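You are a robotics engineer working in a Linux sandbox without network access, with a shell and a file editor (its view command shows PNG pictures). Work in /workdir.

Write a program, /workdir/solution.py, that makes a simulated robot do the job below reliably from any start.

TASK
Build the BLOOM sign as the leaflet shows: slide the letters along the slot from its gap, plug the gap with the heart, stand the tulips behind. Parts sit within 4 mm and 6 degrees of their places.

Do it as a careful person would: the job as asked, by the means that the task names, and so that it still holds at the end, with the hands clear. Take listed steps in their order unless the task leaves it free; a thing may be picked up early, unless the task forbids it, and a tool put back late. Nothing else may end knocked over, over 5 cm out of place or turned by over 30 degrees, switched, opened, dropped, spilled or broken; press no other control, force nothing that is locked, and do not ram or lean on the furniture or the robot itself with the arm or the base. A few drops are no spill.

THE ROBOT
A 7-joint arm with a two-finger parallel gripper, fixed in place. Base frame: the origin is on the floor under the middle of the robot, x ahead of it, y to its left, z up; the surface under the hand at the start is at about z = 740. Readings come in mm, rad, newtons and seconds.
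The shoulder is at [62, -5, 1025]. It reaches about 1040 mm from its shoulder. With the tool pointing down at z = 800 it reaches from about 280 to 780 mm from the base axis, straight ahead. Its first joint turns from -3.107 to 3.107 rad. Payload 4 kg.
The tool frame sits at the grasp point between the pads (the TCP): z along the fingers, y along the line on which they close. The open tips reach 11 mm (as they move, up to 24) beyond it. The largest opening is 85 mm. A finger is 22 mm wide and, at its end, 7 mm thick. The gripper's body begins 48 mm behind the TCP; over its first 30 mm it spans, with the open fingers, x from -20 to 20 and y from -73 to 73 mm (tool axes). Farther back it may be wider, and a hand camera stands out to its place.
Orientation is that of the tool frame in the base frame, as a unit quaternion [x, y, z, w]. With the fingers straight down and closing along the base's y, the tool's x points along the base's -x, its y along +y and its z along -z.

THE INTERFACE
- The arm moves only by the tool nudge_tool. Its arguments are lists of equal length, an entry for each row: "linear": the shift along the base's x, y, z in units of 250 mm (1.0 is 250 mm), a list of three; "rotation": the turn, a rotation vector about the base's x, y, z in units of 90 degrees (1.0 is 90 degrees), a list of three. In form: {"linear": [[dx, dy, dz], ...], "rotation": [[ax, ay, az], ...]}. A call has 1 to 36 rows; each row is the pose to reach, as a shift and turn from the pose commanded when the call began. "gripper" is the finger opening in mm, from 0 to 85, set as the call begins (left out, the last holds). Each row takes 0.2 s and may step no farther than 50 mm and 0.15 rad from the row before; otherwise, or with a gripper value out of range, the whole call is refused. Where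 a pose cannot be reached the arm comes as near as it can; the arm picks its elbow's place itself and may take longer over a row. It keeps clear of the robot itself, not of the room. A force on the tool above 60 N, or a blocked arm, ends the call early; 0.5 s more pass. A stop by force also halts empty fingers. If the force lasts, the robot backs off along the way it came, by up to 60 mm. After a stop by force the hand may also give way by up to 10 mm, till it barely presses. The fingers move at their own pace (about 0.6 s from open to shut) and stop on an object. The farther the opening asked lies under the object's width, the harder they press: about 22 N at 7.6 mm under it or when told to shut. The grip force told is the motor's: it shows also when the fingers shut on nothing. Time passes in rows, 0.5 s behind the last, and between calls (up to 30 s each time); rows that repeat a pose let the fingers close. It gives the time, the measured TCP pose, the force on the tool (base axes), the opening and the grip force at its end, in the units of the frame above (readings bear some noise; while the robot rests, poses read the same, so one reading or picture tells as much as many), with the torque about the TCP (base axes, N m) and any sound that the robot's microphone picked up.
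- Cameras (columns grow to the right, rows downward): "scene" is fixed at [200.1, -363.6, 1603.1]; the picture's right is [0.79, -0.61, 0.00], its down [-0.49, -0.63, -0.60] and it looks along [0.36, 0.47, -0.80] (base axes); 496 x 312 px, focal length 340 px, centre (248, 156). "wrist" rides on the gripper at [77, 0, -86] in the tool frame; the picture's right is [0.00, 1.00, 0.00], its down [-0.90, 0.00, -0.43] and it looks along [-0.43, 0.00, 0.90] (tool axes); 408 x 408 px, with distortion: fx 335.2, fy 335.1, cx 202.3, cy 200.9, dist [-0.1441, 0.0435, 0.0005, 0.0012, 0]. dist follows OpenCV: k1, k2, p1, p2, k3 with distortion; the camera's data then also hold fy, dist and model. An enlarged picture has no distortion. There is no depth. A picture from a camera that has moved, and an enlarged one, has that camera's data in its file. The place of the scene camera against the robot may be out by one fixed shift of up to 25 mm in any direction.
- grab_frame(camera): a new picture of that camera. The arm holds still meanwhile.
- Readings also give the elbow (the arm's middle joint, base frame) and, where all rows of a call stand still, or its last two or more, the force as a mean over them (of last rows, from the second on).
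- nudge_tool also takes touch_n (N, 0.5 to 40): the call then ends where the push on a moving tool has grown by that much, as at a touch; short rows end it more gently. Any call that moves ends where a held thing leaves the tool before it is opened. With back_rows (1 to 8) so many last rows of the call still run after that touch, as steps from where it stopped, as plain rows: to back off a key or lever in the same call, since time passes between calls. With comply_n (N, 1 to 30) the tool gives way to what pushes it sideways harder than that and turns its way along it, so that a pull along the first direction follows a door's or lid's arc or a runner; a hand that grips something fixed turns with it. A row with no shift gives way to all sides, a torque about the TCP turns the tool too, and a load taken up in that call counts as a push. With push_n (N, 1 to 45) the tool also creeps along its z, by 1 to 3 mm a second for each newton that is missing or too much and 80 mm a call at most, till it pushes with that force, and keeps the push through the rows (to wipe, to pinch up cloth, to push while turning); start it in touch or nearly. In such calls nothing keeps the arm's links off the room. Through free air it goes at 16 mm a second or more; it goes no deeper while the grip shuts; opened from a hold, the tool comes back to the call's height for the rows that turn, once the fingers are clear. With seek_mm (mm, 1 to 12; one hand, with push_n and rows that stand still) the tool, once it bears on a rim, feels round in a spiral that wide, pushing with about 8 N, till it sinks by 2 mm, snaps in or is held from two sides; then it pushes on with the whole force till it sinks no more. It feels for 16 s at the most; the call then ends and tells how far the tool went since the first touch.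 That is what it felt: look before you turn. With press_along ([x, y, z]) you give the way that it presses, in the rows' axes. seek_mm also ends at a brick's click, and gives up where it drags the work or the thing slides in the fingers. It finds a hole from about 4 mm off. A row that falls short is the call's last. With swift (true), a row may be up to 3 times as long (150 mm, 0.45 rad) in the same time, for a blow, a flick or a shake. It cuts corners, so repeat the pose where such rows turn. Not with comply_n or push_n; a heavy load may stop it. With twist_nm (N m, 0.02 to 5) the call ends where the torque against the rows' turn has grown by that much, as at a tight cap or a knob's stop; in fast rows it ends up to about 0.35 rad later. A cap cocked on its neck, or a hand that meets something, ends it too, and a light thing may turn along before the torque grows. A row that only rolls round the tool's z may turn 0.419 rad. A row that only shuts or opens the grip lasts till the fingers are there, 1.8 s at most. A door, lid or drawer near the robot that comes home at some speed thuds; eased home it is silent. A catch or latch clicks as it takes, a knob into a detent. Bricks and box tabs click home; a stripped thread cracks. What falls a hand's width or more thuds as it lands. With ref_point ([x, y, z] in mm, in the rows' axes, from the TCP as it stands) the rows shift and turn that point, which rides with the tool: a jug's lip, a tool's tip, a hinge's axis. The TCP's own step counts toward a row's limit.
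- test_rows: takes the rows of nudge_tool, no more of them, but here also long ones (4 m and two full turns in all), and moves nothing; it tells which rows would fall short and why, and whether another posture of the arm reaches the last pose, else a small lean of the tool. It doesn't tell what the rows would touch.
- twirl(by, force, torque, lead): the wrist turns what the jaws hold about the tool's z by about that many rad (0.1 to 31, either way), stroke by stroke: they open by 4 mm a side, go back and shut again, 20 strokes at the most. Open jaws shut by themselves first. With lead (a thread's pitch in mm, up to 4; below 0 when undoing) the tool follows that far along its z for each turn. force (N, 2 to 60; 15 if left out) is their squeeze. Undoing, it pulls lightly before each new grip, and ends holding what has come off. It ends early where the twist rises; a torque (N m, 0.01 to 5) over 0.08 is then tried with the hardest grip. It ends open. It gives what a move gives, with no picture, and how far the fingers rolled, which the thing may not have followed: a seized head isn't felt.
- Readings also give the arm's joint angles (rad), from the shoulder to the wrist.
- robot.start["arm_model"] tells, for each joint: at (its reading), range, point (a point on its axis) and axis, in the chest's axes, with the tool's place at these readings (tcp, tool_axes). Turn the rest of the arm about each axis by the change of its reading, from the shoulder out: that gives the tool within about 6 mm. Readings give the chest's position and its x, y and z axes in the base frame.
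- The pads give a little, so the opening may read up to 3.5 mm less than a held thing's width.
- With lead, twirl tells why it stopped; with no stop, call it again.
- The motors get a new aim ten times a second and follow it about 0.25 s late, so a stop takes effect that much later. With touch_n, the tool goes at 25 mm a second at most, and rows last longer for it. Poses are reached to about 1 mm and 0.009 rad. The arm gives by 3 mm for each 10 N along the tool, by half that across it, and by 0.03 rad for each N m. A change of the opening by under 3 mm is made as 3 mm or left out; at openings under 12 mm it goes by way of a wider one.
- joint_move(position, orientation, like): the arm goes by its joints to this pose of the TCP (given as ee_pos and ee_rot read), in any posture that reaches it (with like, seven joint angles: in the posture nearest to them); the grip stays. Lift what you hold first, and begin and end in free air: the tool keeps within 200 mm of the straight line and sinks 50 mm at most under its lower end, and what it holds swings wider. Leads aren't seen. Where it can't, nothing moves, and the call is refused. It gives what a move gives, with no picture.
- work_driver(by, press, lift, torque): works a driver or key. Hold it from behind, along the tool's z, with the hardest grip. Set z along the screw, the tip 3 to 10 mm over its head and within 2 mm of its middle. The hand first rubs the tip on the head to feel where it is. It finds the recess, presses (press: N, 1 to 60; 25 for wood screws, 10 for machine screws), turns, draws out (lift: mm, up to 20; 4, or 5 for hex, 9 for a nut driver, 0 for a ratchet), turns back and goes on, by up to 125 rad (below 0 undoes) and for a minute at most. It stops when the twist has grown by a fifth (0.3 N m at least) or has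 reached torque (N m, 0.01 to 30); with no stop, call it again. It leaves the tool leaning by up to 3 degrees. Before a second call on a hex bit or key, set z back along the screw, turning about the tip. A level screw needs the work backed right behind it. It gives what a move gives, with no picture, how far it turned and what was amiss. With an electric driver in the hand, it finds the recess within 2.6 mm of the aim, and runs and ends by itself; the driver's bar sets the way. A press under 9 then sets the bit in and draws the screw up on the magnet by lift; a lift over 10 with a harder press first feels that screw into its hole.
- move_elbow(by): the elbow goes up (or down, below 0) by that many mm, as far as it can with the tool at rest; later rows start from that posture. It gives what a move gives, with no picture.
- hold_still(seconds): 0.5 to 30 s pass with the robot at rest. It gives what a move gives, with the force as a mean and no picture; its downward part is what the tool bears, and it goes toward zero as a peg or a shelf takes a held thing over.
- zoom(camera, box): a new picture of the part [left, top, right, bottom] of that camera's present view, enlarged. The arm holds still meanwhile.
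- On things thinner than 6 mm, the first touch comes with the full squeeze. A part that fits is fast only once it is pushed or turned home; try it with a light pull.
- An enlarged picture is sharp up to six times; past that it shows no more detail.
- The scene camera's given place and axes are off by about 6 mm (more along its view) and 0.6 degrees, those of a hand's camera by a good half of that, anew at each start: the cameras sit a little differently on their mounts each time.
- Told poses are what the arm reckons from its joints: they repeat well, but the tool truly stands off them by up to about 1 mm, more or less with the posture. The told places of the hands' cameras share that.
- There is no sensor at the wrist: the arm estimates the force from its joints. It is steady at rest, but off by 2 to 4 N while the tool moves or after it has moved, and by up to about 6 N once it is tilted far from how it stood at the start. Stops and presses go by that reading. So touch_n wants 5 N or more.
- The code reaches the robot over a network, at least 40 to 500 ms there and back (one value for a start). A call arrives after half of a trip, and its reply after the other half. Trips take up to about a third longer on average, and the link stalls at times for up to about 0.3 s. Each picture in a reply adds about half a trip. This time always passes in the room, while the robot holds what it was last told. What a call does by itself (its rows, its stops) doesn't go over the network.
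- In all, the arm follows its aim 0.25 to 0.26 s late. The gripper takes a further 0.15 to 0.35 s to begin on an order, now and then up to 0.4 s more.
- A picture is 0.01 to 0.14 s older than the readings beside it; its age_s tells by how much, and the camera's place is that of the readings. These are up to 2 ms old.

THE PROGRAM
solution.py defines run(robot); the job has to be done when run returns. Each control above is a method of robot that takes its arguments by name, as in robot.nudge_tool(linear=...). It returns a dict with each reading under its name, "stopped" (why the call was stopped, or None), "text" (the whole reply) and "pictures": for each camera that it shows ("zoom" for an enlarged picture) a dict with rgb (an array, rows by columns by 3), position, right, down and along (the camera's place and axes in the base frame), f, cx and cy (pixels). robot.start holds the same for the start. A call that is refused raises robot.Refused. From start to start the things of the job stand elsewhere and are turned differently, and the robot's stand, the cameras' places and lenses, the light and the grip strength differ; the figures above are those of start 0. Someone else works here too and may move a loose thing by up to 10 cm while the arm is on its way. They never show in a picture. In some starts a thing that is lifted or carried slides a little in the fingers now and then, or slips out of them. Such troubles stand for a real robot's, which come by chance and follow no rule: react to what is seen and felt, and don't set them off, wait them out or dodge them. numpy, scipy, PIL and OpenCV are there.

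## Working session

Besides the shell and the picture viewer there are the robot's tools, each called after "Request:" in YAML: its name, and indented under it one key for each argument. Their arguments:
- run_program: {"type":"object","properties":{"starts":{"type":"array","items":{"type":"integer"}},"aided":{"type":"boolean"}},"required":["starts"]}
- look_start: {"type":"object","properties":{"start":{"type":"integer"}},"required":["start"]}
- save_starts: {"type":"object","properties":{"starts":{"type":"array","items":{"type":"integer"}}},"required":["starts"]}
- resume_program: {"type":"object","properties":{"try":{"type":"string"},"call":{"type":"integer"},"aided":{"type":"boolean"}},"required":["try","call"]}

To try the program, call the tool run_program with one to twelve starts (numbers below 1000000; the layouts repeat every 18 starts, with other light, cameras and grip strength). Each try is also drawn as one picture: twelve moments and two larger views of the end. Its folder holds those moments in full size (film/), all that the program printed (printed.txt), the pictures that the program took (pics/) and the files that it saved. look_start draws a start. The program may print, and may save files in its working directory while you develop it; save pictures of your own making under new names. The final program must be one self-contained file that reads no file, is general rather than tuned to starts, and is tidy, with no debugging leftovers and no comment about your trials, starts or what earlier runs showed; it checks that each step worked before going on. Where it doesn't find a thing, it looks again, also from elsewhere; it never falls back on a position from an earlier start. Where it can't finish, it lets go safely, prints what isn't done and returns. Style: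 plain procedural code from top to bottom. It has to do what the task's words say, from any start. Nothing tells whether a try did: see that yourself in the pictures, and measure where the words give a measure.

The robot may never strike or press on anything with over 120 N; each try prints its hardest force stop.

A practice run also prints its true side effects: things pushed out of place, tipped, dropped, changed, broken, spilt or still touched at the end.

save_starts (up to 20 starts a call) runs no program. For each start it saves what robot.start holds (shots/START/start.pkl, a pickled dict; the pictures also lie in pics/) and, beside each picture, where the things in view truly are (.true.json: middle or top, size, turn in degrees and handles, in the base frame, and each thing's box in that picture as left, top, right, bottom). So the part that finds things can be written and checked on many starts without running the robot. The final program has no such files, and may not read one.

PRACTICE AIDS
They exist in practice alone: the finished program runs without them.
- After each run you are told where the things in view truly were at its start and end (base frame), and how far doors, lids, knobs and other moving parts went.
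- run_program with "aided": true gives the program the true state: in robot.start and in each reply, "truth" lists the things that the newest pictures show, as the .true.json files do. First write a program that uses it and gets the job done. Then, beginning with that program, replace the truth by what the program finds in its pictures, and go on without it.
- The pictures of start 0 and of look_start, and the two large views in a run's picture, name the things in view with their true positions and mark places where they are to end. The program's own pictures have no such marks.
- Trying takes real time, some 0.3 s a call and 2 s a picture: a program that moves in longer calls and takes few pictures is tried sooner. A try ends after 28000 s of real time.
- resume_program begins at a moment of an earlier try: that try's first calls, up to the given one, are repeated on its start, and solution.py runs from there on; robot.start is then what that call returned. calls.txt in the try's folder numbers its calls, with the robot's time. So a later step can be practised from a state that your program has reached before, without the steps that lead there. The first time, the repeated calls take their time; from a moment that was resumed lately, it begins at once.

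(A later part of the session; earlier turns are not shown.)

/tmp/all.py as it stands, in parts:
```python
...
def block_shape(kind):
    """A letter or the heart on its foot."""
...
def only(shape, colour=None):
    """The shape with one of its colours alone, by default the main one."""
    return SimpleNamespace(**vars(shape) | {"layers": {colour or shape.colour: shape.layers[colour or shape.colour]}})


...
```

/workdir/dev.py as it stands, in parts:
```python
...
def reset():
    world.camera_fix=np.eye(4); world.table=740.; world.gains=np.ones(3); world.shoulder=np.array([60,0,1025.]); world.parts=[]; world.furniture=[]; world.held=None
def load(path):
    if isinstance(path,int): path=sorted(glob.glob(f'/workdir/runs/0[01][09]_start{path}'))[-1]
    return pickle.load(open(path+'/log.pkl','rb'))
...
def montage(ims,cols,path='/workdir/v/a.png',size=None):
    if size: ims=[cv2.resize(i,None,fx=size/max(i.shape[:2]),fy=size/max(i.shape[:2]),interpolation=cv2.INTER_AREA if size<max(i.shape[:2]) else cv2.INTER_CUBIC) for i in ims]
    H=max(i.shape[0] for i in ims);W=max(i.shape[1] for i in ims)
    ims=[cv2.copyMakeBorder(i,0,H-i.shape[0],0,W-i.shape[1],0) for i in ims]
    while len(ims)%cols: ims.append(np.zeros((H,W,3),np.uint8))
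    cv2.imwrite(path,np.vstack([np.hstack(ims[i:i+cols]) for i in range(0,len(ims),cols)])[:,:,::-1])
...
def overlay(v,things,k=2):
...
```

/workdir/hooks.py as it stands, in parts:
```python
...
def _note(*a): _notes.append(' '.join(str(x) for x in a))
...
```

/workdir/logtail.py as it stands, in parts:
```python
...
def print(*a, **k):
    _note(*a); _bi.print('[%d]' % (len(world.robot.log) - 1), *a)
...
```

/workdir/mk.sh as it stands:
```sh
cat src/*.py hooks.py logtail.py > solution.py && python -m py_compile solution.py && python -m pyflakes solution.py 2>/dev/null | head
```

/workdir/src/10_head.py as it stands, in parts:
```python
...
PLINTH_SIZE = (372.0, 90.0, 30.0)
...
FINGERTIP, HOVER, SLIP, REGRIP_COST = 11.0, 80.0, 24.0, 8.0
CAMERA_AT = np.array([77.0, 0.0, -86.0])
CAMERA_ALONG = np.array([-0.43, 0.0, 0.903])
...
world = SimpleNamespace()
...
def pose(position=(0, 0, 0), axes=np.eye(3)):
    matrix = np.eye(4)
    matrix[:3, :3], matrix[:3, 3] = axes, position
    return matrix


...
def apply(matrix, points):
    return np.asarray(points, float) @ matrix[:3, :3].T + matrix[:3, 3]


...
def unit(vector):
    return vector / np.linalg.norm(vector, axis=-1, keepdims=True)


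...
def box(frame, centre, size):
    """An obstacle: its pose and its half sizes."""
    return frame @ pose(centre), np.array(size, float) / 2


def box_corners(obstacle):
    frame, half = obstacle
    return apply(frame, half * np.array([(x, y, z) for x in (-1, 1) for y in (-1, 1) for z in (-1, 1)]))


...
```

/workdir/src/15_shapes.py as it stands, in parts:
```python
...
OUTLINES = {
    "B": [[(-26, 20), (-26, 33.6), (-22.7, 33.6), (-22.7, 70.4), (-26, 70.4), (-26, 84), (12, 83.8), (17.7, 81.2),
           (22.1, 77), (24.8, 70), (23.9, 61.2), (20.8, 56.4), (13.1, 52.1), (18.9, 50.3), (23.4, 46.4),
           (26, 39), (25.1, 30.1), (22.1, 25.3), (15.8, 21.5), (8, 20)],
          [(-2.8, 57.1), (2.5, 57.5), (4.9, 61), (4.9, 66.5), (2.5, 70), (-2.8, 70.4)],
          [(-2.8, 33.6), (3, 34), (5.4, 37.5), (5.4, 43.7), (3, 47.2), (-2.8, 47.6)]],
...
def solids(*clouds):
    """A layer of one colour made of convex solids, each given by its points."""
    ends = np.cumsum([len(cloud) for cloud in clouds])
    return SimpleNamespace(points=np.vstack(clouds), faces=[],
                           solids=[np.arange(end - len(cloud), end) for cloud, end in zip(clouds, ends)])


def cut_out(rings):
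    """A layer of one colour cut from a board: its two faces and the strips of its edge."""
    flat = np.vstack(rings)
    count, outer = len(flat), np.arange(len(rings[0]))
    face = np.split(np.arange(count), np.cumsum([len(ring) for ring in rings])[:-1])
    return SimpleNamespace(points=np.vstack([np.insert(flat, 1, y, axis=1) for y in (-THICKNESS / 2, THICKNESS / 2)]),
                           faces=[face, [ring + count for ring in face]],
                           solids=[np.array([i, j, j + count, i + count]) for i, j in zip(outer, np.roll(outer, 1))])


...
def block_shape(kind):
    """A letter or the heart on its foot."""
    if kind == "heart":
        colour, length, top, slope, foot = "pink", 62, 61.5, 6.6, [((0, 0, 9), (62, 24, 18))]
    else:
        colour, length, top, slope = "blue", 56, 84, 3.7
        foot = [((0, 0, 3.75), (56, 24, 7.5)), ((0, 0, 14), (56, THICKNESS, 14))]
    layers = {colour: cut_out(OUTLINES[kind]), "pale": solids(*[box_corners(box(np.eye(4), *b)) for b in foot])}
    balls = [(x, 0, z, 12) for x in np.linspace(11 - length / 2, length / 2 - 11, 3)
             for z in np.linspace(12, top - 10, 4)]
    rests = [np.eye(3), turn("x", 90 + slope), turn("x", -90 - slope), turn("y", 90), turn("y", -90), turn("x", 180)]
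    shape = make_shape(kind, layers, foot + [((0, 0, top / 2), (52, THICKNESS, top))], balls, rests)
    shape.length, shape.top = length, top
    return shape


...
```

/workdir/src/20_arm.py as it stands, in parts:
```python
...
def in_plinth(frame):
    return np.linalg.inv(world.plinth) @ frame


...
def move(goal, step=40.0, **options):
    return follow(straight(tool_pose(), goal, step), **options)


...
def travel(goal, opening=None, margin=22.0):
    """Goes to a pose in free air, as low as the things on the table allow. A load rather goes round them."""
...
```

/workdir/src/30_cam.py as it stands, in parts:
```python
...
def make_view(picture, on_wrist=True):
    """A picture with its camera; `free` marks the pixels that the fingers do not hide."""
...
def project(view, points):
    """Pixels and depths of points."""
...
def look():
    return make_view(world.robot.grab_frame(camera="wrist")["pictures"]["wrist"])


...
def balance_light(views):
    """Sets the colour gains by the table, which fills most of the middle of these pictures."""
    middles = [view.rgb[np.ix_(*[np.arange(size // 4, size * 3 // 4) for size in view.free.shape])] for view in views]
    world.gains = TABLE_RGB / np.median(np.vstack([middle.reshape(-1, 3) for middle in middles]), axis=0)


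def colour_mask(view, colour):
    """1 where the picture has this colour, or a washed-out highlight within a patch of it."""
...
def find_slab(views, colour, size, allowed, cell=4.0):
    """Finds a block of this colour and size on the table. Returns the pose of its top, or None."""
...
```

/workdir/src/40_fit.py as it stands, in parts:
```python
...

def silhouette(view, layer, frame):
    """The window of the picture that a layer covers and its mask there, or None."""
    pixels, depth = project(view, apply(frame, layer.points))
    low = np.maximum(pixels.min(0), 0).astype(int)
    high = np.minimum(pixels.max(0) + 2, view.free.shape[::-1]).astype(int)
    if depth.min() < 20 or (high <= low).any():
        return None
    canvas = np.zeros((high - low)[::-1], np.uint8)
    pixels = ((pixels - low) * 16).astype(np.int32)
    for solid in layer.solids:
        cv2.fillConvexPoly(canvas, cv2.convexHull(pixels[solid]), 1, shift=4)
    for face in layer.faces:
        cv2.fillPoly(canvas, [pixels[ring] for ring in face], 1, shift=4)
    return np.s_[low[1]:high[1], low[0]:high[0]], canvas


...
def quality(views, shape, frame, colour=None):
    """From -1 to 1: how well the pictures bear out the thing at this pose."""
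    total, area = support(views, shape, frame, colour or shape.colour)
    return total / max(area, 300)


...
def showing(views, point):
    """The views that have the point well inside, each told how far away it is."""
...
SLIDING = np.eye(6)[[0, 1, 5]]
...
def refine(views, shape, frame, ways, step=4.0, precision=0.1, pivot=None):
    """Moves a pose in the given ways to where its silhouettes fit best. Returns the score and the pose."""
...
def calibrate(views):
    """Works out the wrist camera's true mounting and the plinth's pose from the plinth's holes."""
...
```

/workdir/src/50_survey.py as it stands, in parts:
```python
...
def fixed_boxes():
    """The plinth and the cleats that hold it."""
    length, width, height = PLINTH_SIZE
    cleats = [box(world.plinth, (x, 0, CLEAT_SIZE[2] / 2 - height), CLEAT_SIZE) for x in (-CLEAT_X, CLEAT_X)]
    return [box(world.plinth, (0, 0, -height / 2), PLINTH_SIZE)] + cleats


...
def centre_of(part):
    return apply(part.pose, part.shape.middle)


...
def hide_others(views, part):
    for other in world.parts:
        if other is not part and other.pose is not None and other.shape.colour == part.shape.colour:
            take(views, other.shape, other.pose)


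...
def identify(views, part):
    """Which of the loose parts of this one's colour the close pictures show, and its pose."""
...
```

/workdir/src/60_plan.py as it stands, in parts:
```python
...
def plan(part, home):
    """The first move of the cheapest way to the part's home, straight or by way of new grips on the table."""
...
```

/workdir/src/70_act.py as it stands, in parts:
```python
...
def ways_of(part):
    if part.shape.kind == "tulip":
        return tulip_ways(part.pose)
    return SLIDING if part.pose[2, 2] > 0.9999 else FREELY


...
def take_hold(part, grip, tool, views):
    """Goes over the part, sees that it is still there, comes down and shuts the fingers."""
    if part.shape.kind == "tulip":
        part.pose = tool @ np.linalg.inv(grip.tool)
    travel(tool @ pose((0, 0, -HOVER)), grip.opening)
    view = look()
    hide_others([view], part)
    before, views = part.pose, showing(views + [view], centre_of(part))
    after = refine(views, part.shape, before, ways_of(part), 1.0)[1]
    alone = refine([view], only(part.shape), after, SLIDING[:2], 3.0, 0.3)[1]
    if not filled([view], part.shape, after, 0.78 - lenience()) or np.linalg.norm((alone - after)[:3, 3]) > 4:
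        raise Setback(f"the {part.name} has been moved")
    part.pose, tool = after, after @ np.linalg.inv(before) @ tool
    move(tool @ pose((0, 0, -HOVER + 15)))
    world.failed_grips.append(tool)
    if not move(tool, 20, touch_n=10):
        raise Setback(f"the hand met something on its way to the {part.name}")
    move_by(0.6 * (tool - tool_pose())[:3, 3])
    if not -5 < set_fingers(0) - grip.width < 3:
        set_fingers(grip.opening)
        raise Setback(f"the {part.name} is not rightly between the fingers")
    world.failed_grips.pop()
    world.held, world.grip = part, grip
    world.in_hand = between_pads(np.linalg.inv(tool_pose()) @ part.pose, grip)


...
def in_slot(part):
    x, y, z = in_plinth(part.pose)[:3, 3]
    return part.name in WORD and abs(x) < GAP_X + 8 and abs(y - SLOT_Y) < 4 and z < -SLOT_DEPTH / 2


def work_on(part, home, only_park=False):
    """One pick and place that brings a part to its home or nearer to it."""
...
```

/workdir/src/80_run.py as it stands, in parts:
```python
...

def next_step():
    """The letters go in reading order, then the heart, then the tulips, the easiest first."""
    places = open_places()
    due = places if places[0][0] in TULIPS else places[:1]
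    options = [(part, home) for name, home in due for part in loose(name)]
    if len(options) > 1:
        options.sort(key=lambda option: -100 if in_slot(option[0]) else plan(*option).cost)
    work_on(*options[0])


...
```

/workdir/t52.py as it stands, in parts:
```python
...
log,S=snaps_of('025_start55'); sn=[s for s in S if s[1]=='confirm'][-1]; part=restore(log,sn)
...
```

View /workdir/v/sheet_111.png

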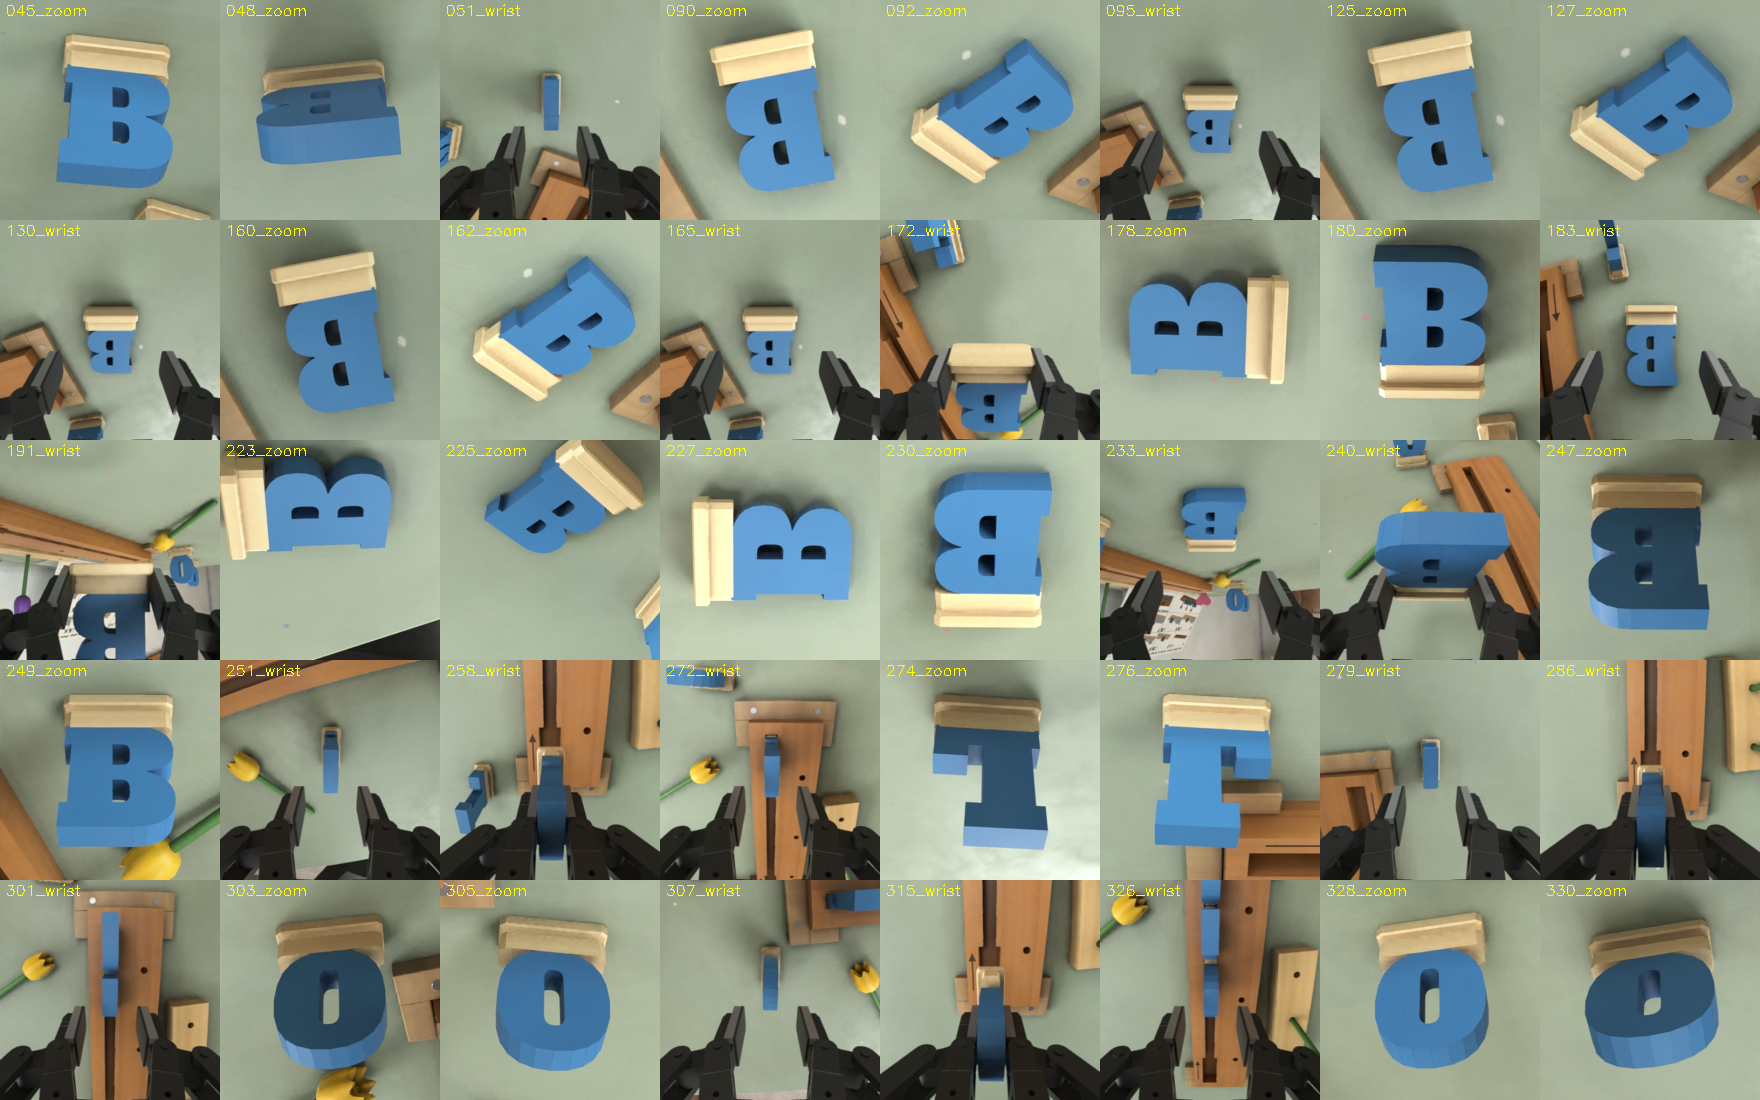

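View /workdir/v/sheet_105.png

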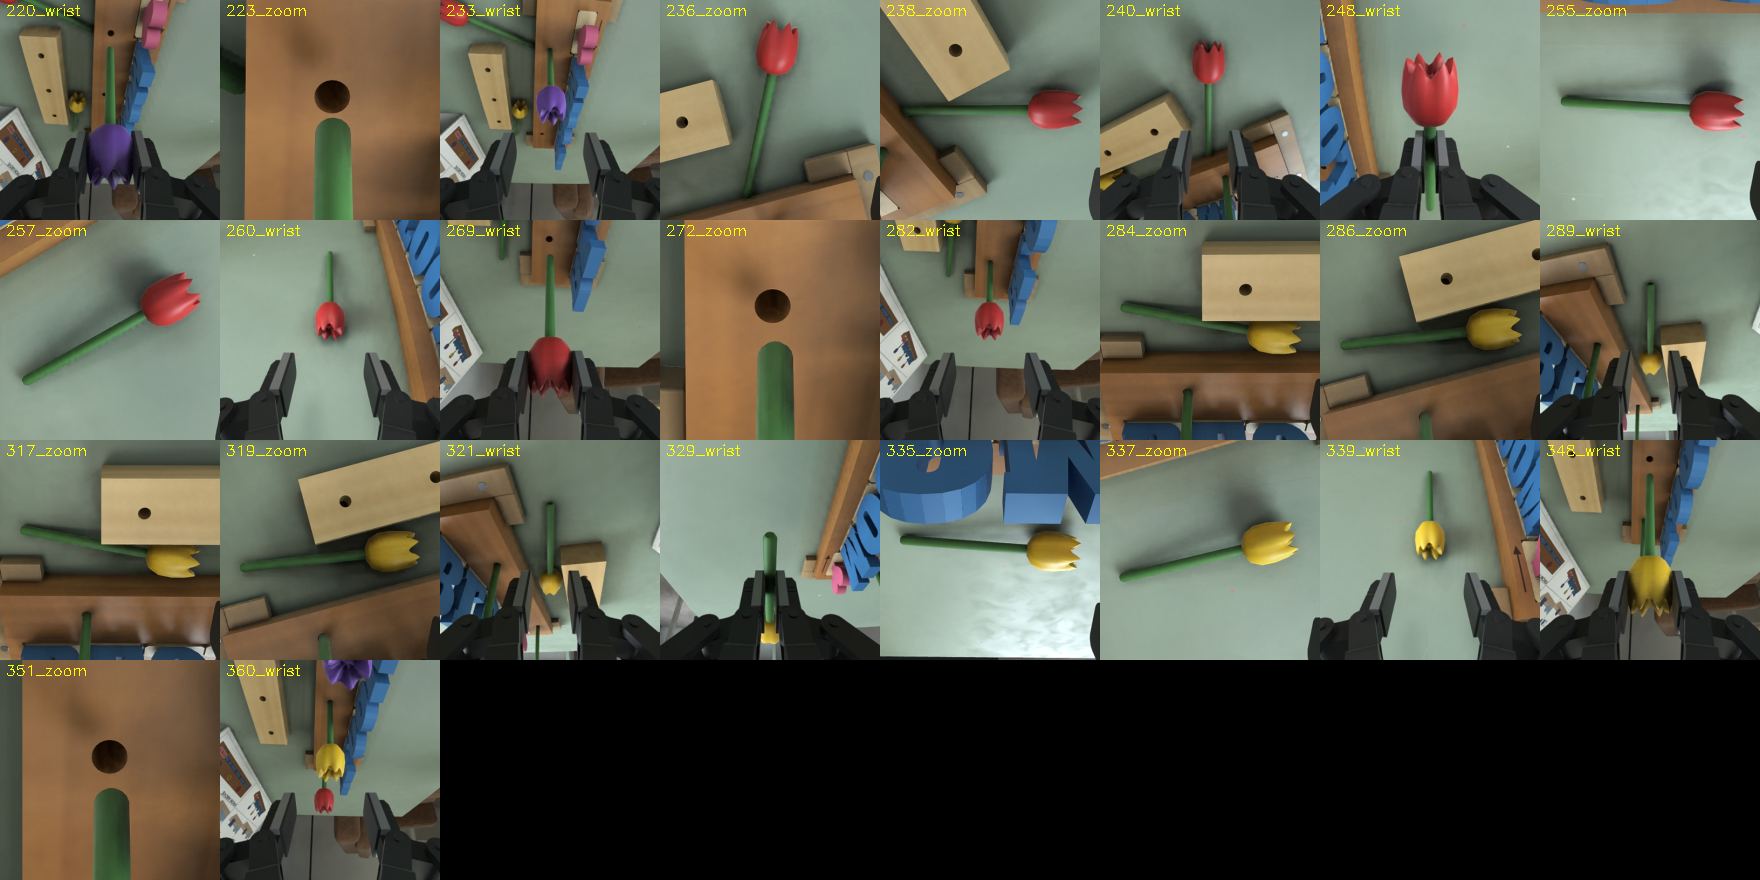

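View /workdir/v/sheet_103.png

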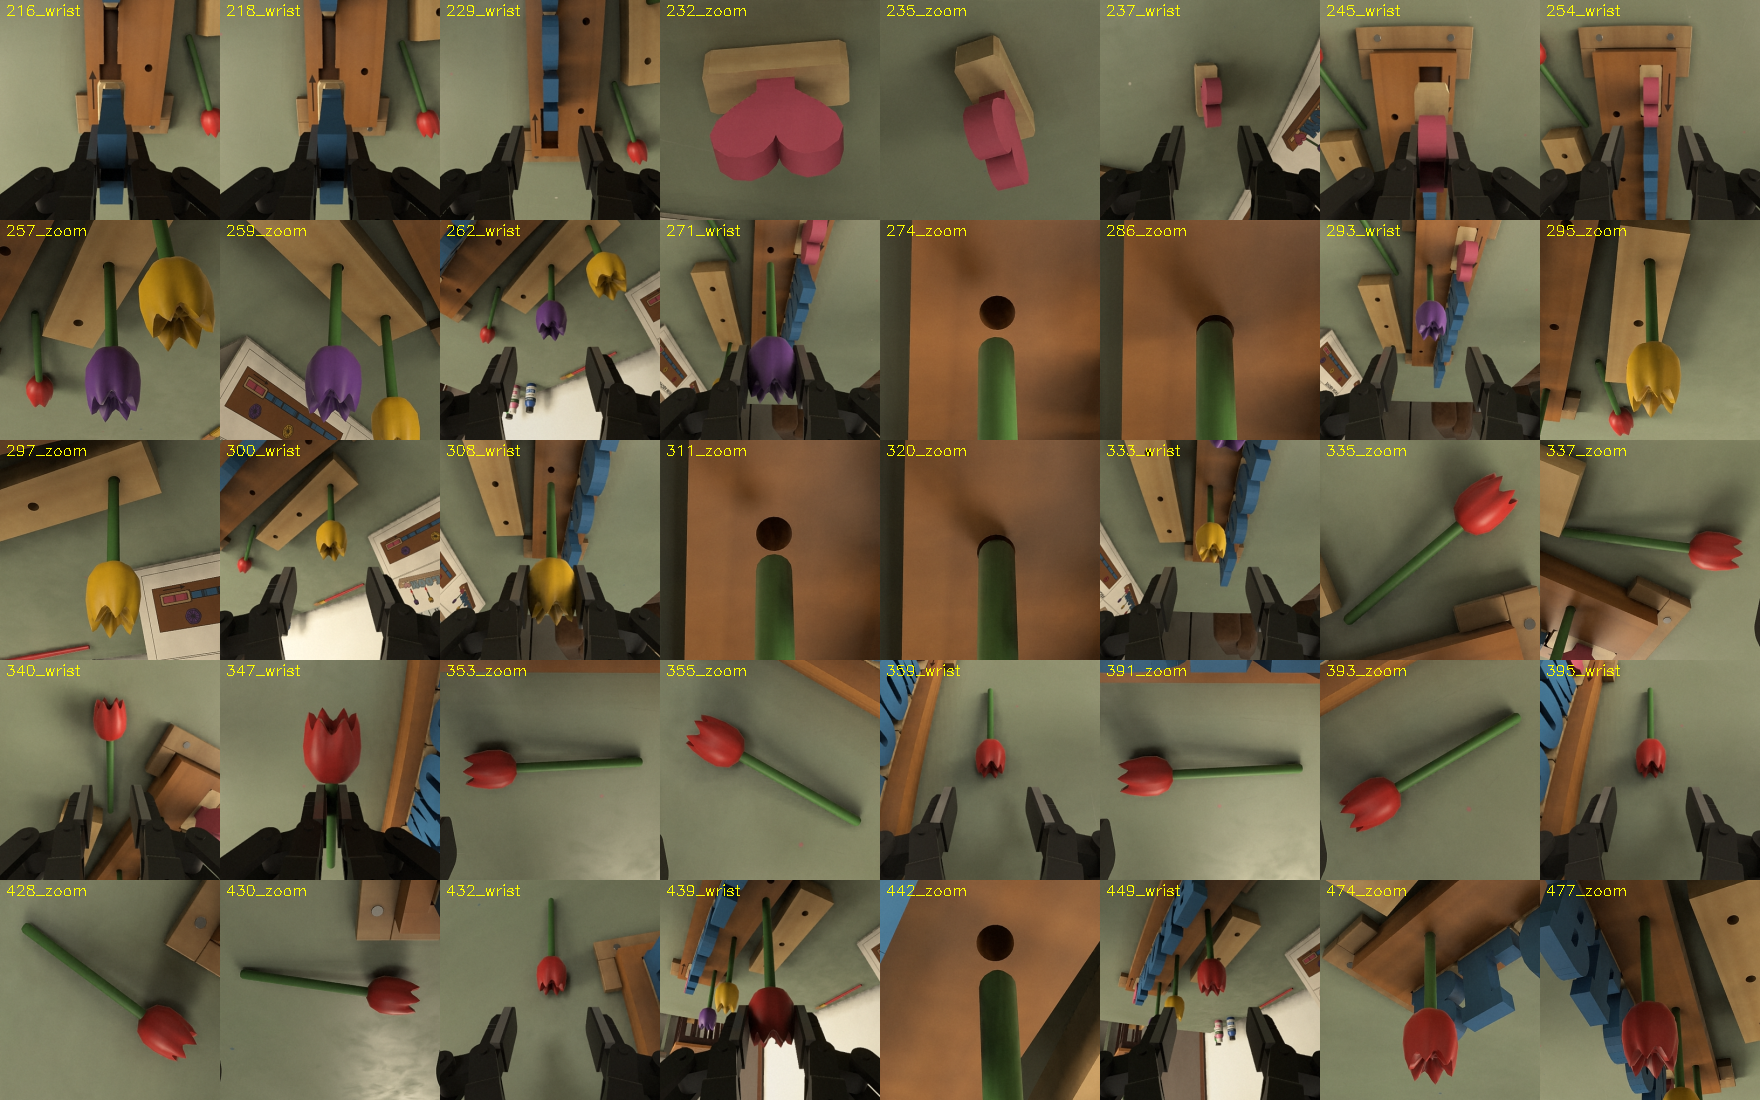

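View /workdir/v/sheet_114.png

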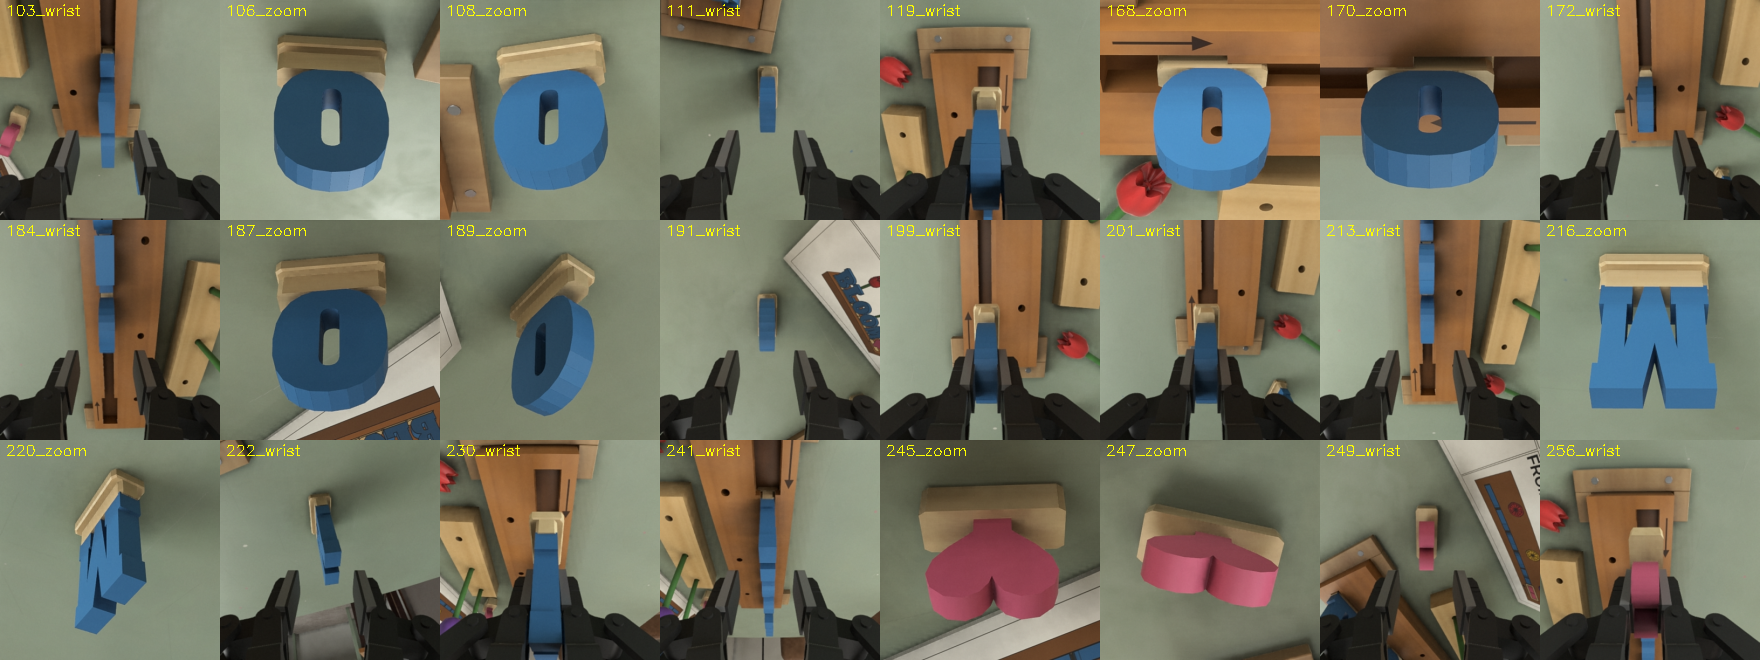

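```bash
cd /workdir; cp -r src keep/src_v25; python - <<'E'
def rep(f,a,b):
    s=open(f).read(); assert s.count(a)==1,(f,a,s.count(a)); open(f,'w').write(s.replace(a,b))
rep('src/15_shapes.py','points=np.vstack(clouds), faces=[],','points=np.vstack(clouds), faces=[], foot=None,')
rep('src/15_shapes.py','''def cut_out(rings):
    """A layer of one colour cut from a board: its two faces and the strips of its edge."""''','''def cut_out(rings, foot):
    """A layer of one colour cut from a board: its two faces, the strips of its edge and the layer it stands on."""''')
rep('src/15_shapes.py','faces=[face, [ring + count for ring in face]],','faces=[face, [ring + count for ring in face]], foot=foot,')
rep('src/15_shapes.py','''    layers = {colour: cut_out(OUTLINES[kind]), "pale": solids(*[box_corners(box(np.eye(4), *b)) for b in foot])}
''','''    wood = solids(*[box_corners(box(np.eye(4), *piece)) for piece in foot])
    layers = {colour: cut_out(OUTLINES[kind], wood), "pale": wood}
''')
rep('src/40_fit.py','''def silhouette(view, layer, frame):
    """The window of the picture that a layer covers and its mask there, or None."""''','''def paint(canvas, layer, pixels, value):
    pixels = (pixels * 16).astype(np.int32)
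    for solid in layer.solids:
        cv2.fillConvexPoly(canvas, cv2.convexHull(pixels[solid]), value, shift=4)
    for face in layer.faces:
        cv2.fillPoly(canvas, [pixels[ring] for ring in face], value, shift=4)


def silhouette(view, layer, frame):
    """The window of the picture that a layer covers and its mask there, less what its foot hides, or None."""''')
rep('src/40_fit.py','''    pixels = ((pixels - low) * 16).astype(np.int32)
    for solid in layer.solids:
        cv2.fillConvexPoly(canvas, cv2.convexHull(pixels[solid]), 1, shift=4)
    for face in layer.faces:
        cv2.fillPoly(canvas, [pixels[ring] for ring in face], 1, shift=4)
    return''','''    paint(canvas, layer, pixels - low, 1)
    if layer.foot and (view.eye - frame[:3, 3]) @ frame[:3, 2] < layer.points[:, 2].min():
        paint(canvas, layer.foot, project(view, apply(frame, layer.foot.points))[0] - low, 0)
    return''')
rep('src/70_act.py','''    travel(tool @ pose((0, 0, -HOVER)), grip.opening)
    view = look()
    hide_others([view], part)
    before''','''    world.failed_grips.append(tool)
    travel(tool @ pose((0, 0, -HOVER)), grip.opening)
    view = look()
    hide_others([view], part)
    before''')
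rep('src/70_act.py','''    move(tool @ pose((0, 0, -HOVER + 15)))
    world.failed_grips.append(tool)
''','''    move(tool @ pose((0, 0, -HOVER + 15)))
''')
E
cat >> hooks.py <<'E'
_f0=filled
def filled(views,shape,frame,share=0.78):
    r=_f0(views,shape,frame,share)
    if getattr(world,'tag','') in('take_hold','confirm'):
        v=next((s for s in np.arange(1,0,-.02) if _f0(views,shape,frame,s)),0)
        if v<0.9: _note(f'[{len(world.robot.log)-1}]',world.tag,shape.kind,'filled %.2f'%v)
    return r
E
sh mk.sh; grep -n "" runs/026_start111/calls.txt | sed -n 40,90p | awk '{printf "%s ", $0}'
```

```text
40:40 112.3 s nudge_tool 41:41 112.4 s grab_frame 42:42 113.5 s nudge_tool 43:43 116.8 s nudge_tool 44:44 117.7 s nudge_tool 45:45 119.4 s nudge_tool 46:46 121.5 s nudge_tool 47:47 123.8 s nudge_tool 48:48 125.1 s nudge_tool 49:49 126.6 s nudge_tool 50:50 127.5 s move_elbow 51:51 133.1 s nudge_tool 52:52 133.2 s grab_frame 53:53 135.4 s nudge_tool 54:54 135.6 s grab_frame 55:55 137.8 s nudge_tool 56:56 137.9 s grab_frame 57:57 140.1 s nudge_tool 58:58 140.3 s grab_frame 59:59 142.5 s nudge_tool 60:60 142.7 s grab_frame 61:61 144.8 s nudge_tool 62:62 145.0 s grab_frame 63:63 147.2 s nudge_tool 64:64 147.3 s grab_frame 65:65 149.5 s nudge_tool 66:66 149.7 s grab_frame 67:67 152.0 s nudge_tool 68:68 152.2 s grab_frame 69:69 154.4 s nudge_tool 70:70 154.5 s grab_frame 71:71 156.7 s nudge_tool 72:72 156.9 s grab_frame 73:73 181.7 s nudge_tool 74:74 181.8 s zoom 75:75 186.8 s nudge_tool 76:76 187.0 s zoom 77:77 205.9 s nudge_tool 78:78 206.1 s grab_frame 79:79 207.2 s nudge_tool 80:80 208.7 s nudge_tool 81:81 209.7 s move_elbow 82:82 215.3 s nudge_tool 83:83 215.4 s grab_frame 84:84 217.6 s nudge_tool 85:85 217.8 s grab_frame 86:86 220.0 s nudge_tool 87:87 220.1 s grab_frame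 88:88 222.3 s nudge_tool 89:89 222.5 s grab_frame 90:90 224.7 s nudge_tool 
```

Request:
resume_program:
  try: "027_start116"
  call: 186
  aided: true

```text
start 116: the program ran to its end; ended at 1488 s after 449 calls; force stops 0; side effects: none; picture: runs/028_start116/film.png
truly, at the start (base frame, mm): sign letter b middle [633.0, -350.0, 782.0], turned -31.0 degrees; sign letter l middle [507.0, -218.0, 782.0], turned -67.0 degrees; sign letter o middle [508.0, 367.0, 781.0], turned -39.0 degrees; sign letter o middle [481.0, 256.0, 781.0], turned 76.0 degrees; sign letter m middle [661.0, -272.0, 782.0], turned -63.0 degrees; heart block middle [608.0, 429.0, 771.0], turned -22.0 degrees; red wooden tulip middle [723.0, -130.0, 751.0], turned -124.0 degrees; yellow wooden tulip middle [694.0, 88.0, 818.0], turned -84.0 degrees; purple wooden tulip middle [701.0, 19.0, 818.0], turned -84.0 degrees
truly, at the end (base frame, mm): sign letter b middle [573.0, 185.0, 794.0], turned -90.0 degrees; sign letter l middle [573.0, 129.0, 794.0], turned -90.0 degrees; sign letter o middle [573.0, 73.0, 793.0], turned 89.0 degrees; sign letter o middle [573.0, 17.0, 793.0], turned 90.0 degrees; sign letter m middle [573.0, -39.0, 794.0], turned -91.0 degrees; heart block middle [630.0, 494.0, 750.0], turned -11.0 degrees; red wooden tulip middle [723.0, -130.0, 751.0], turned -124.0 degrees; yellow wooden tulip middle [694.0, 88.0, 818.0], turned -84.0 degrees; purple wooden tulip middle [701.0, 19.0, 818.0], turned -84.0 degrees; slotted sign plinth middle [591.0, 41.0, 755.0], turned -90.0 degrees; drying block middle [699.0, 19.0, 755.0], turned -84.0 degrees
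[34] Setback: the plinth's holes are not seen
[95] Setback: the O sticks in the slot
[139] Setback: the O sticks in the slot
[183] Setback: the O sticks in the slot
[227] Setback: the O sticks in the slot
[271] Setback: the O sticks in the slot
[315] Setback: the O sticks in the slot
[359] Setback: the O sticks in the slot
[403] Setback: the O sticks in the slot
[447] Setback: the O sticks in the slot
[449] Not done: O, O, M, heart, red, yellow, purple
[449] rims 0 parks 0 tilts [84, 2, 2] real 1462
```

```bash
cd /workdir; cut -c1-170 runs/028_start116/notes.txt | head -30; cat runs/028_start116/printed.txt | head -8; uptime
```

```text
Setback: the plinth's holes are not seen
[68] take_stock B L O O M heart red yellow purple
[86] take_hold O w 14.0 s 50 tilt 0
Setback: the O sticks in the slot
[120] take_stock B* L* O O M heart red yellow purple
[130] take_hold O w 14.0 s 50 tilt 0
Setback: the O sticks in the slot
[164] take_stock B* L* O O M heart red yellow purple
[174] take_hold O w 14.0 s 50 tilt 0
Setback: the O sticks in the slot
[208] take_stock B* L* O O M heart red yellow purple
[218] take_hold O w 14.5 s 50 tilt 0
Setback: the O sticks in the slot
[252] take_stock B* L* O O M heart red yellow purple
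[262] take_hold O w 14.5 s 50 tilt 0
Setback: the O sticks in the slot
[296] take_stock B* L* O O M heart red yellow purple
[306] take_hold O w 14.5 s 50 tilt 0
Setback: the O sticks in the slot
[340] take_stock B* L* O O M heart red yellow purple
[350] take_hold O w 14.0 s 50 tilt 0
Setback: the O sticks in the slot
[384] take_stock B* L* O O M heart red yellow purple
[394] take_hold O w 14.0 s 50 tilt 0
Setback: the O sticks in the slot
[428] take_stock B* L* O O M heart red yellow purple
[438] take_hold O w 14.0 s 50 tilt 0
Setback: the O sticks in the slot
Not done: O, O, M, heart, red, yellow, purple
rims 0 parks 0 tilts [84, 2, 2] real 1462
[34] Setback: the plinth's holes are not seen
[95] Setback: the O sticks in the slot
[139] Setback: the O sticks in the slot
[183] Setback: the O sticks in the slot
[227] Setback: the O sticks in the slot
[271] Setback: the O sticks in the slot
[315] Setback: the O sticks in the slot
[359] Setback: the O sticks in the slot
 09:09:09 up 18:40,  0 users,  load average: 0.03, 0.15, 0.20
```

```bash
cd /workdir; python - <<'E'
import pickle,numpy as np
L=pickle.load(open('runs/028_start116/log.pkl','rb'))
for i in range(83,96): print(i,L[i]['call'],L[i]['ee_pos'],L[i]['force'],(L[i].get('stopped') or '')[:40])
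E
cat t52.py | head -40; head -30 dev.py
```

```text
83 nudge_tool [570.1, 16.4, 874.4] [-0.2, 0.5, 1.3] 
84 nudge_tool [571.8, 16.5, 810.1] [-0.5, 0.2, 1.1] 
85 nudge_tool [571.9, 16.5, 810.3] [-0.6, 0.3, 1.0] 
86 nudge_tool [571.1, 16.6, 810.9] [-1.4, 0.4, 2.3] 
87 nudge_tool [571.1, 16.6, 810.8] [-0.8, 0.8, 1.0] 
88 nudge_tool [571.2, 16.5, 810.9] [-0.7, 0.7, 0.9] 
89 nudge_tool [570.8, 17.2, 811.1] [-0.7, -1.1, 0.2] stopped in row 2: the force on the tool 
90 nudge_tool [570.9, 18.9, 809.9] [-0.8, 1.4, 0.1] 
91 nudge_tool [570.9, 18.8, 810.0] [-0.8, 1.4, 0.2] 
92 nudge_tool [571.1, 19.5, 810.3] [-0.7, -0.7, -0.4] stopped in row 2: the force on the tool 
93 nudge_tool [571.3, 21.1, 810.5] [-0.2, 1.4, -0.6] 
94 nudge_tool [571.2, 21.1, 810.5] [-0.9, 1.5, -0.5] 
95 nudge_tool [571.2, 21.9, 810.8] [-0.6, -0.9, -0.4] stopped in row 2: the force on the tool 
exec(open("dev.py").read())
ims=[]
log,S=snaps_of('025_start55'); sn=[s for s in S if s[1]=='confirm'][-1]; part=restore(log,sn)
v=view_at(log,308); y=world.parts[7]
pix=project(v,centre_of(y))[0].astype(int); w=np.s_[max(pix[1]-60,0)*3:(pix[1]+60)*3,max(pix[0]-60,0)*3:(pix[0]+60)*3]
ims+=[overlay(v,[(y.shape,y.pose)],3)[w], cv2.resize(np.dstack([colour_mask(v,'yellow')]*3).astype('u1')*255,None,fx=3,fy=3)[w]]
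hsv=cv2.cvtColor((v.rgb*world.gains/255).astype('f4'),cv2.COLOR_RGB2HSV)[pix[1]-12:pix[1]+13:6,pix[0]-12:pix[0]+13:6]; print(world.gains); print(hsv[...,0].round(),hsv[...,1],hsv[...,2],sep='\n')
for run,a,b in (('025_start63',208,221),):
    log,S=snaps_of(run)
    for j in range(a,b):
        q=log[j]; T=[t for t in q.get('truth') or [] if t['name']==NAMES['red']]
        print(j,q['call'][:5],q['tag'][:9],q.get('ee_pos'),q['kw'].get('gripper'),q.get('gripper_width'),q.get('force'),[(t['centre'],t['yaw'],t['tilt']) for t in T],(q.get('stopped') or '')[:30])
    sn=[s for s in S if s[1]=='take_hold' and a<=s[0]<b][0]; part=restore(log,sn)
    world.overview=[view_at(log,j) for j in range(sn[0]) if log[j]['call']=='grab_frame' and log[j]['tag']=='survey_pictures'][:11]
    st=plan(part,HOMES[6][1]); print(st.grip.point,st.grip.width,st.grip.opening,st.take[:3,2],st.take[:3,1],compare(part,truth_of(log[a:b])))
    ims+=[overlay(view_at(log,j),[(part.shape,part.pose)],1) for j in range(a,b) if log[j]['pictures'] and log[j]['call']!='nudge_tool'][-3:]
montage(ims,5,size=360)
import glob,pickle,json,time,sys,os
exec(''.join(open(f).read() for f in sorted(glob.glob('/workdir/src/*.py'))))
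np.set_printoptions(precision=2,suppress=True,linewidth=170)
world.failed_grips=[]; world.drags=[]; world.setbacks=0
def reset():
    world.camera_fix=np.eye(4); world.table=740.; world.gains=np.ones(3); world.shoulder=np.array([60,0,1025.]); world.parts=[]; world.furniture=[]; world.held=None
def load(path):
    if isinstance(path,int): path=sorted(glob.glob(f'/workdir/runs/0[01][09]_start{path}'))[-1]
    return pickle.load(open(path+'/log.pkl','rb'))
def views_of(log,tag=None):
    out=[]
    for i,q in enumerate(log):
        if 'ee_pos' in q: world.reading=q
        if q['call']!='start' and q['pictures'] and (tag is None or q['tag']==tag):
            k,p=list(q['pictures'].items())[0]
            v=make_view(dict(p,rgb=cv2.imdecode(p['rgb'],1)),q['kw'].get('camera')=='wrist'); v.index=i; v.truth=q.get('truth'); v.tag=q['tag']; out.append(v)
    return out
def truth_of(log):
    T={}
    for q in log:
        for t in q.get('truth') or []:
            T.setdefault((t['name'],round(t['centre'][0]/8),round(t['centre'][1]/8)),t)
    return list(T.values())
def montage(ims,cols,path='/workdir/v/a.png',size=None):
    if size: ims=[cv2.resize(i,None,fx=size/max(i.shape[:2]),fy=size/max(i.shape[:2]),interpolation=cv2.INTER_AREA if size<max(i.shape[:2]) else cv2.INTER_CUBIC) for i in ims]
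    H=max(i.shape[0] for i in ims);W=max(i.shape[1] for i in ims)
    ims=[cv2.copyMakeBorder(i,0,H-i.shape[0],0,W-i.shape[1],0) for i in ims]
    while len(ims)%cols: ims.append(np.zeros((H,W,3),np.uint8))
    cv2.imwrite(path,np.vstack([np.hstack(ims[i:i+cols]) for i in range(0,len(ims),cols)])[:,:,::-1])
NAMES={'B':'sign letter b','L':'sign letter l','O':'sign letter o','M':'sign letter m','heart':'heart block','red':'red wooden tulip','yellow':'yellow wooden tulip','purple':'purple wooden tulip'}
```

```bash
cd /workdir; python - <<'E'
def rep(f,a,b):
    s=open(f).read(); assert s.count(a)==1,(f,a,s.count(a)); open(f,'w').write(s.replace(a,b))
rep('src/80_run.py','''def next_step():
    """The letters go in reading order, then the heart, then the tulips, the easiest first."""''','''def difficulty(option):
    """Letters that are in the slot already come before all others, the farthest along first."""
    part, home = option
    return in_plinth(part.pose)[0, 3] - PLINTH_SIZE[0] if in_slot(part) else plan(part, home).cost


def next_step():
    """The letters go in reading order, then the heart, then the tulips, the easiest first."""''')
rep('src/80_run.py','''    if len(options) > 1:
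        options.sort(key=lambda option: -100 if in_slot(option[0]) else plan(*option).cost)
    work_on(*options[0])
''','''    work_on(*(min(options, key=difficulty) if len(options) > 1 else options[0]))
''')
E
sed -n 30,80p dev.py
cat > t53.py <<'E'
exec(open("dev.py").read())
MOUNT=pose(CAMERA_AT,np.column_stack([[0,1,0],unit(np.array([-0.903,0,-0.43])),unit(CAMERA_ALONG)]))
def pic(run,n,w=85):
    f=glob.glob(f'runs/{run}/pics/{n:03d}_*.png')[0]; j=json.load(open(f[:-4]+'.json')); j['rgb']=cv2.imread(f)[:,:,::-1].copy()
    cam=pose(j['position'],np.column_stack([j['right'],j['down'],j['along']])); T=cam@np.linalg.inv(MOUNT)
    world.reading={'ee_pos':T[:3,3],'ee_rot':Rotation.from_matrix(T[:3,:3]).as_quat(),'gripper_width':w}
    return make_view(j)
def setup(run):
    reset(); ns=[int(os.path.basename(f)[:3]) for f in sorted(glob.glob(f'runs/{run}/pics/*_wrist.png'))]
    z=int(os.path.basename(sorted(glob.glob(f'runs/{run}/pics/*_zoom.png'))[0])[:3])
    V=[pic(run,n) for n in ns if 0<n<z]; balance_light(V[:11]); world.plinth=find_slab(V[:11],'orange',PLINTH_SIZE,in_work_area)
    calibrate(V); calibrate(V); world.furniture=fixed_boxes(); return V
if __name__=='__main__':
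  ims=[]
  for run,name,zs,h,seed in (('027_start116','heart',(246,248),251,(630,494,750)),('026_start111','B',(90,92),95,None),('026_start111','B',(178,180),183,None)):
    setup(run); V=[pic(run,n) for n in zs]; hv=pic(run,h,76)
    if seed is None:
        m=colour_mask(V[0],'blue'); r,c=ndimage.center_of_mass(m); d=V[0].camera[:3,:3]@np.append((np.array([c,r])-V[0].centre)/V[0].focal,1); seed=V[0].eye+d*(750-V[0].eye[2])/d[2]
    for foot in (False,True):
        sh=block_shape(name)
        if not foot: sh.layers[sh.colour].foot=None
        part=SimpleNamespace(name=name,shape=sh,pose=pose(np.array(seed)-sh.middle),placed=False); world.parts=[part]
        t=time.time(); _,fr=identify(V,part); part.pose=fr; t=time.time()-t
        vs=showing(V+[hv],centre_of(part)); after=refine(vs,sh,fr,ways_of(part),1.0)[1]; alone=refine([hv],only(sh),after,SLIDING[:2],3.0,0.3)[1]
        v=next((s for s in np.arange(1,0,-.02) if filled([hv],sh,after,s)),0)
        print(run,name,foot,apply(fr,sh.middle),fr[:3,2],'q %.2f'%quality(V,sh,fr),'after',apply(after,sh.middle),'filled %.2f'%v,'alone',(alone-after)[:3,3],'t %.1f'%t)
        ims.append(overlay(hv,[(sh,after)],3)[300:900,300:900])
  montage(ims,3,size=500)
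E
python t53.py
```

```text
NAMES={'B':'sign letter b','L':'sign letter l','O':'sign letter o','M':'sign letter m','heart':'heart block','red':'red wooden tulip','yellow':'yellow wooden tulip','purple':'purple wooden tulip'}
def new_parts(): return [SimpleNamespace(name=n,shape=SHAPES[n],pose=None,placed=False) for n in WORD+['heart']+TULIPS]
def prep(s):
    reset(); log=load(s); world.plinth,world.camera_fix,world.table,world.gains=pickle.load(open(f'/workdir/v/cal{s}.pkl','rb'))
    return log
def compare(p,T):
    if p.pose is None: return 'NONE'
    h={'heart':30.75,'O':41.5}.get(p.name,72 if p.shape.kind=='tulip' else 42)
    c=apply(p.pose,[0,0,h]); t=min((t for t in T if t['name']==NAMES[p.name]),key=lambda t:np.linalg.norm(c-t['centre']))
    tilt=angle_between(p.pose[:3,2],UP); m=180 if p.name in('O','heart') else 360
    dy=(heading(p.pose[:3,0])-t['yaw']+m/2)%m-m/2
    return f"{(c-t['centre']).round(1)} tilt {tilt-t['tilt']:.1f}"+('' if p.shape.kind=='tulip' else f' yaw {dy:.1f}')
def overlay(v,things,k=2):
    im=cv2.resize(v.rgb,None,fx=k,fy=k,interpolation=cv2.INTER_CUBIC)
    big=SimpleNamespace(**vars(v)); big.focal=v.focal*k; big.centre=(v.centre+.5)*k-.5; big.free=np.ones(im.shape[:2],'u1')
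    for sh,fr in things:
        if fr is None: continue
        for c,l in sh.layers.items():
            d=silhouette(big,l,fr)
            if d:
                m=np.zeros(im.shape[:2],'u1'); m[d[0]]=d[1]; im[(m-cv2.erode(m,np.ones((3,3))))>0]=(255,255,0) if c==sh.colour else (255,0,255)
    return im
def replay(path):
    """loads a whole run, calibrates, returns log"""
    log=load(path); reset(); world.reading=log[0]
    V=views_of(log); sv=[v for v in V if v.tag=='survey_pictures'][:11]
    balance_light(sv); world.plinth=find_slab(sv,'orange',PLINTH_SIZE,in_work_area)
    first=min(v.index for v in V if v.tag=='inspect')
    cl=[v for v in V if v.index<first and v.on_wrist]
    for _ in range(2): calibrate(cl)
    return log

def restore(log,snap):
    """puts the world as it was at a snapshot; returns the part that was the argument"""
    import copy
    i,name,w,arg=copy.deepcopy(snap); vars(world).update(w)
    for p in world.parts: p.shape=SHAPES[p.name]
    world.held=None if w['held'] is None else world.parts[w['held']]
    world.reading=next(q for q in log[:i][::-1] if 'ee_pos' in q)
    return None if arg is None else world.parts[arg]
def view_at(log,j):
    world.reading=next(q for q in log[:j+1][::-1] if 'ee_pos' in q); q=log[j]
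    p=list(q['pictures'].values())[0]; v=make_view(dict(p,rgb=cv2.imdecode(p['rgb'],1)),q['kw'].get('camera')=='wrist'); v.index=j; v.truth=q.get('truth'); return v
def snaps_of(run): return load('/workdir/runs/'+run),pickle.load(open(f'/workdir/runs/{run}/snaps.pkl','rb'))

def angle_between(first, second):
    return np.degrees(np.arccos(np.clip(np.dot(unit(first), unit(second)), -1, 1)))
027_start116 heart False [631.85 502.19 749.22] [ 0.19  0.97 -0.11] q 0.92 after [631.73 502.37 749.08] filled 0.30 alone [ 5.88 27.7   0.  ] t 2.3
027_start116 heart True [631.66 502.32 749.22] [ 0.19  0.98 -0.11] q 0.93 after [631.96 502.18 748.46] filled 0.94 alone [-0.9   0.29  0.  ] t 2.4
026_start111 B False [ 221.68 -625.04  749.23] [-0.43  0.9  -0.06] q 0.95 after [ 221.59 -624.99  749.09] filled 0.82 alone [-1.38  2.33  0.  ] t 2.3
026_start111 B True [ 221.68 -625.04  749.23] [-0.43  0.9  -0.06] q 0.95 after [ 221.58 -625.01  749.19] filled 0.96 alone [-0.18  0.09  0.  ] t 2.9
026_start111 B False [ 279.87 -379.19  749.23] [ 0.87  0.49 -0.06] q 0.93 after [ 280.14 -379.2   749.06] filled 0.96 alone [0.27 0.59 0.  ] t 2.7
026_start111 B True [ 279.95 -379.39  749.23] [ 0.87  0.49 -0.06] q 0.93 after [ 280.09 -379.1   749.08] filled 0.96 alone [0.47 0.41 0.  ] t 2.8
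```

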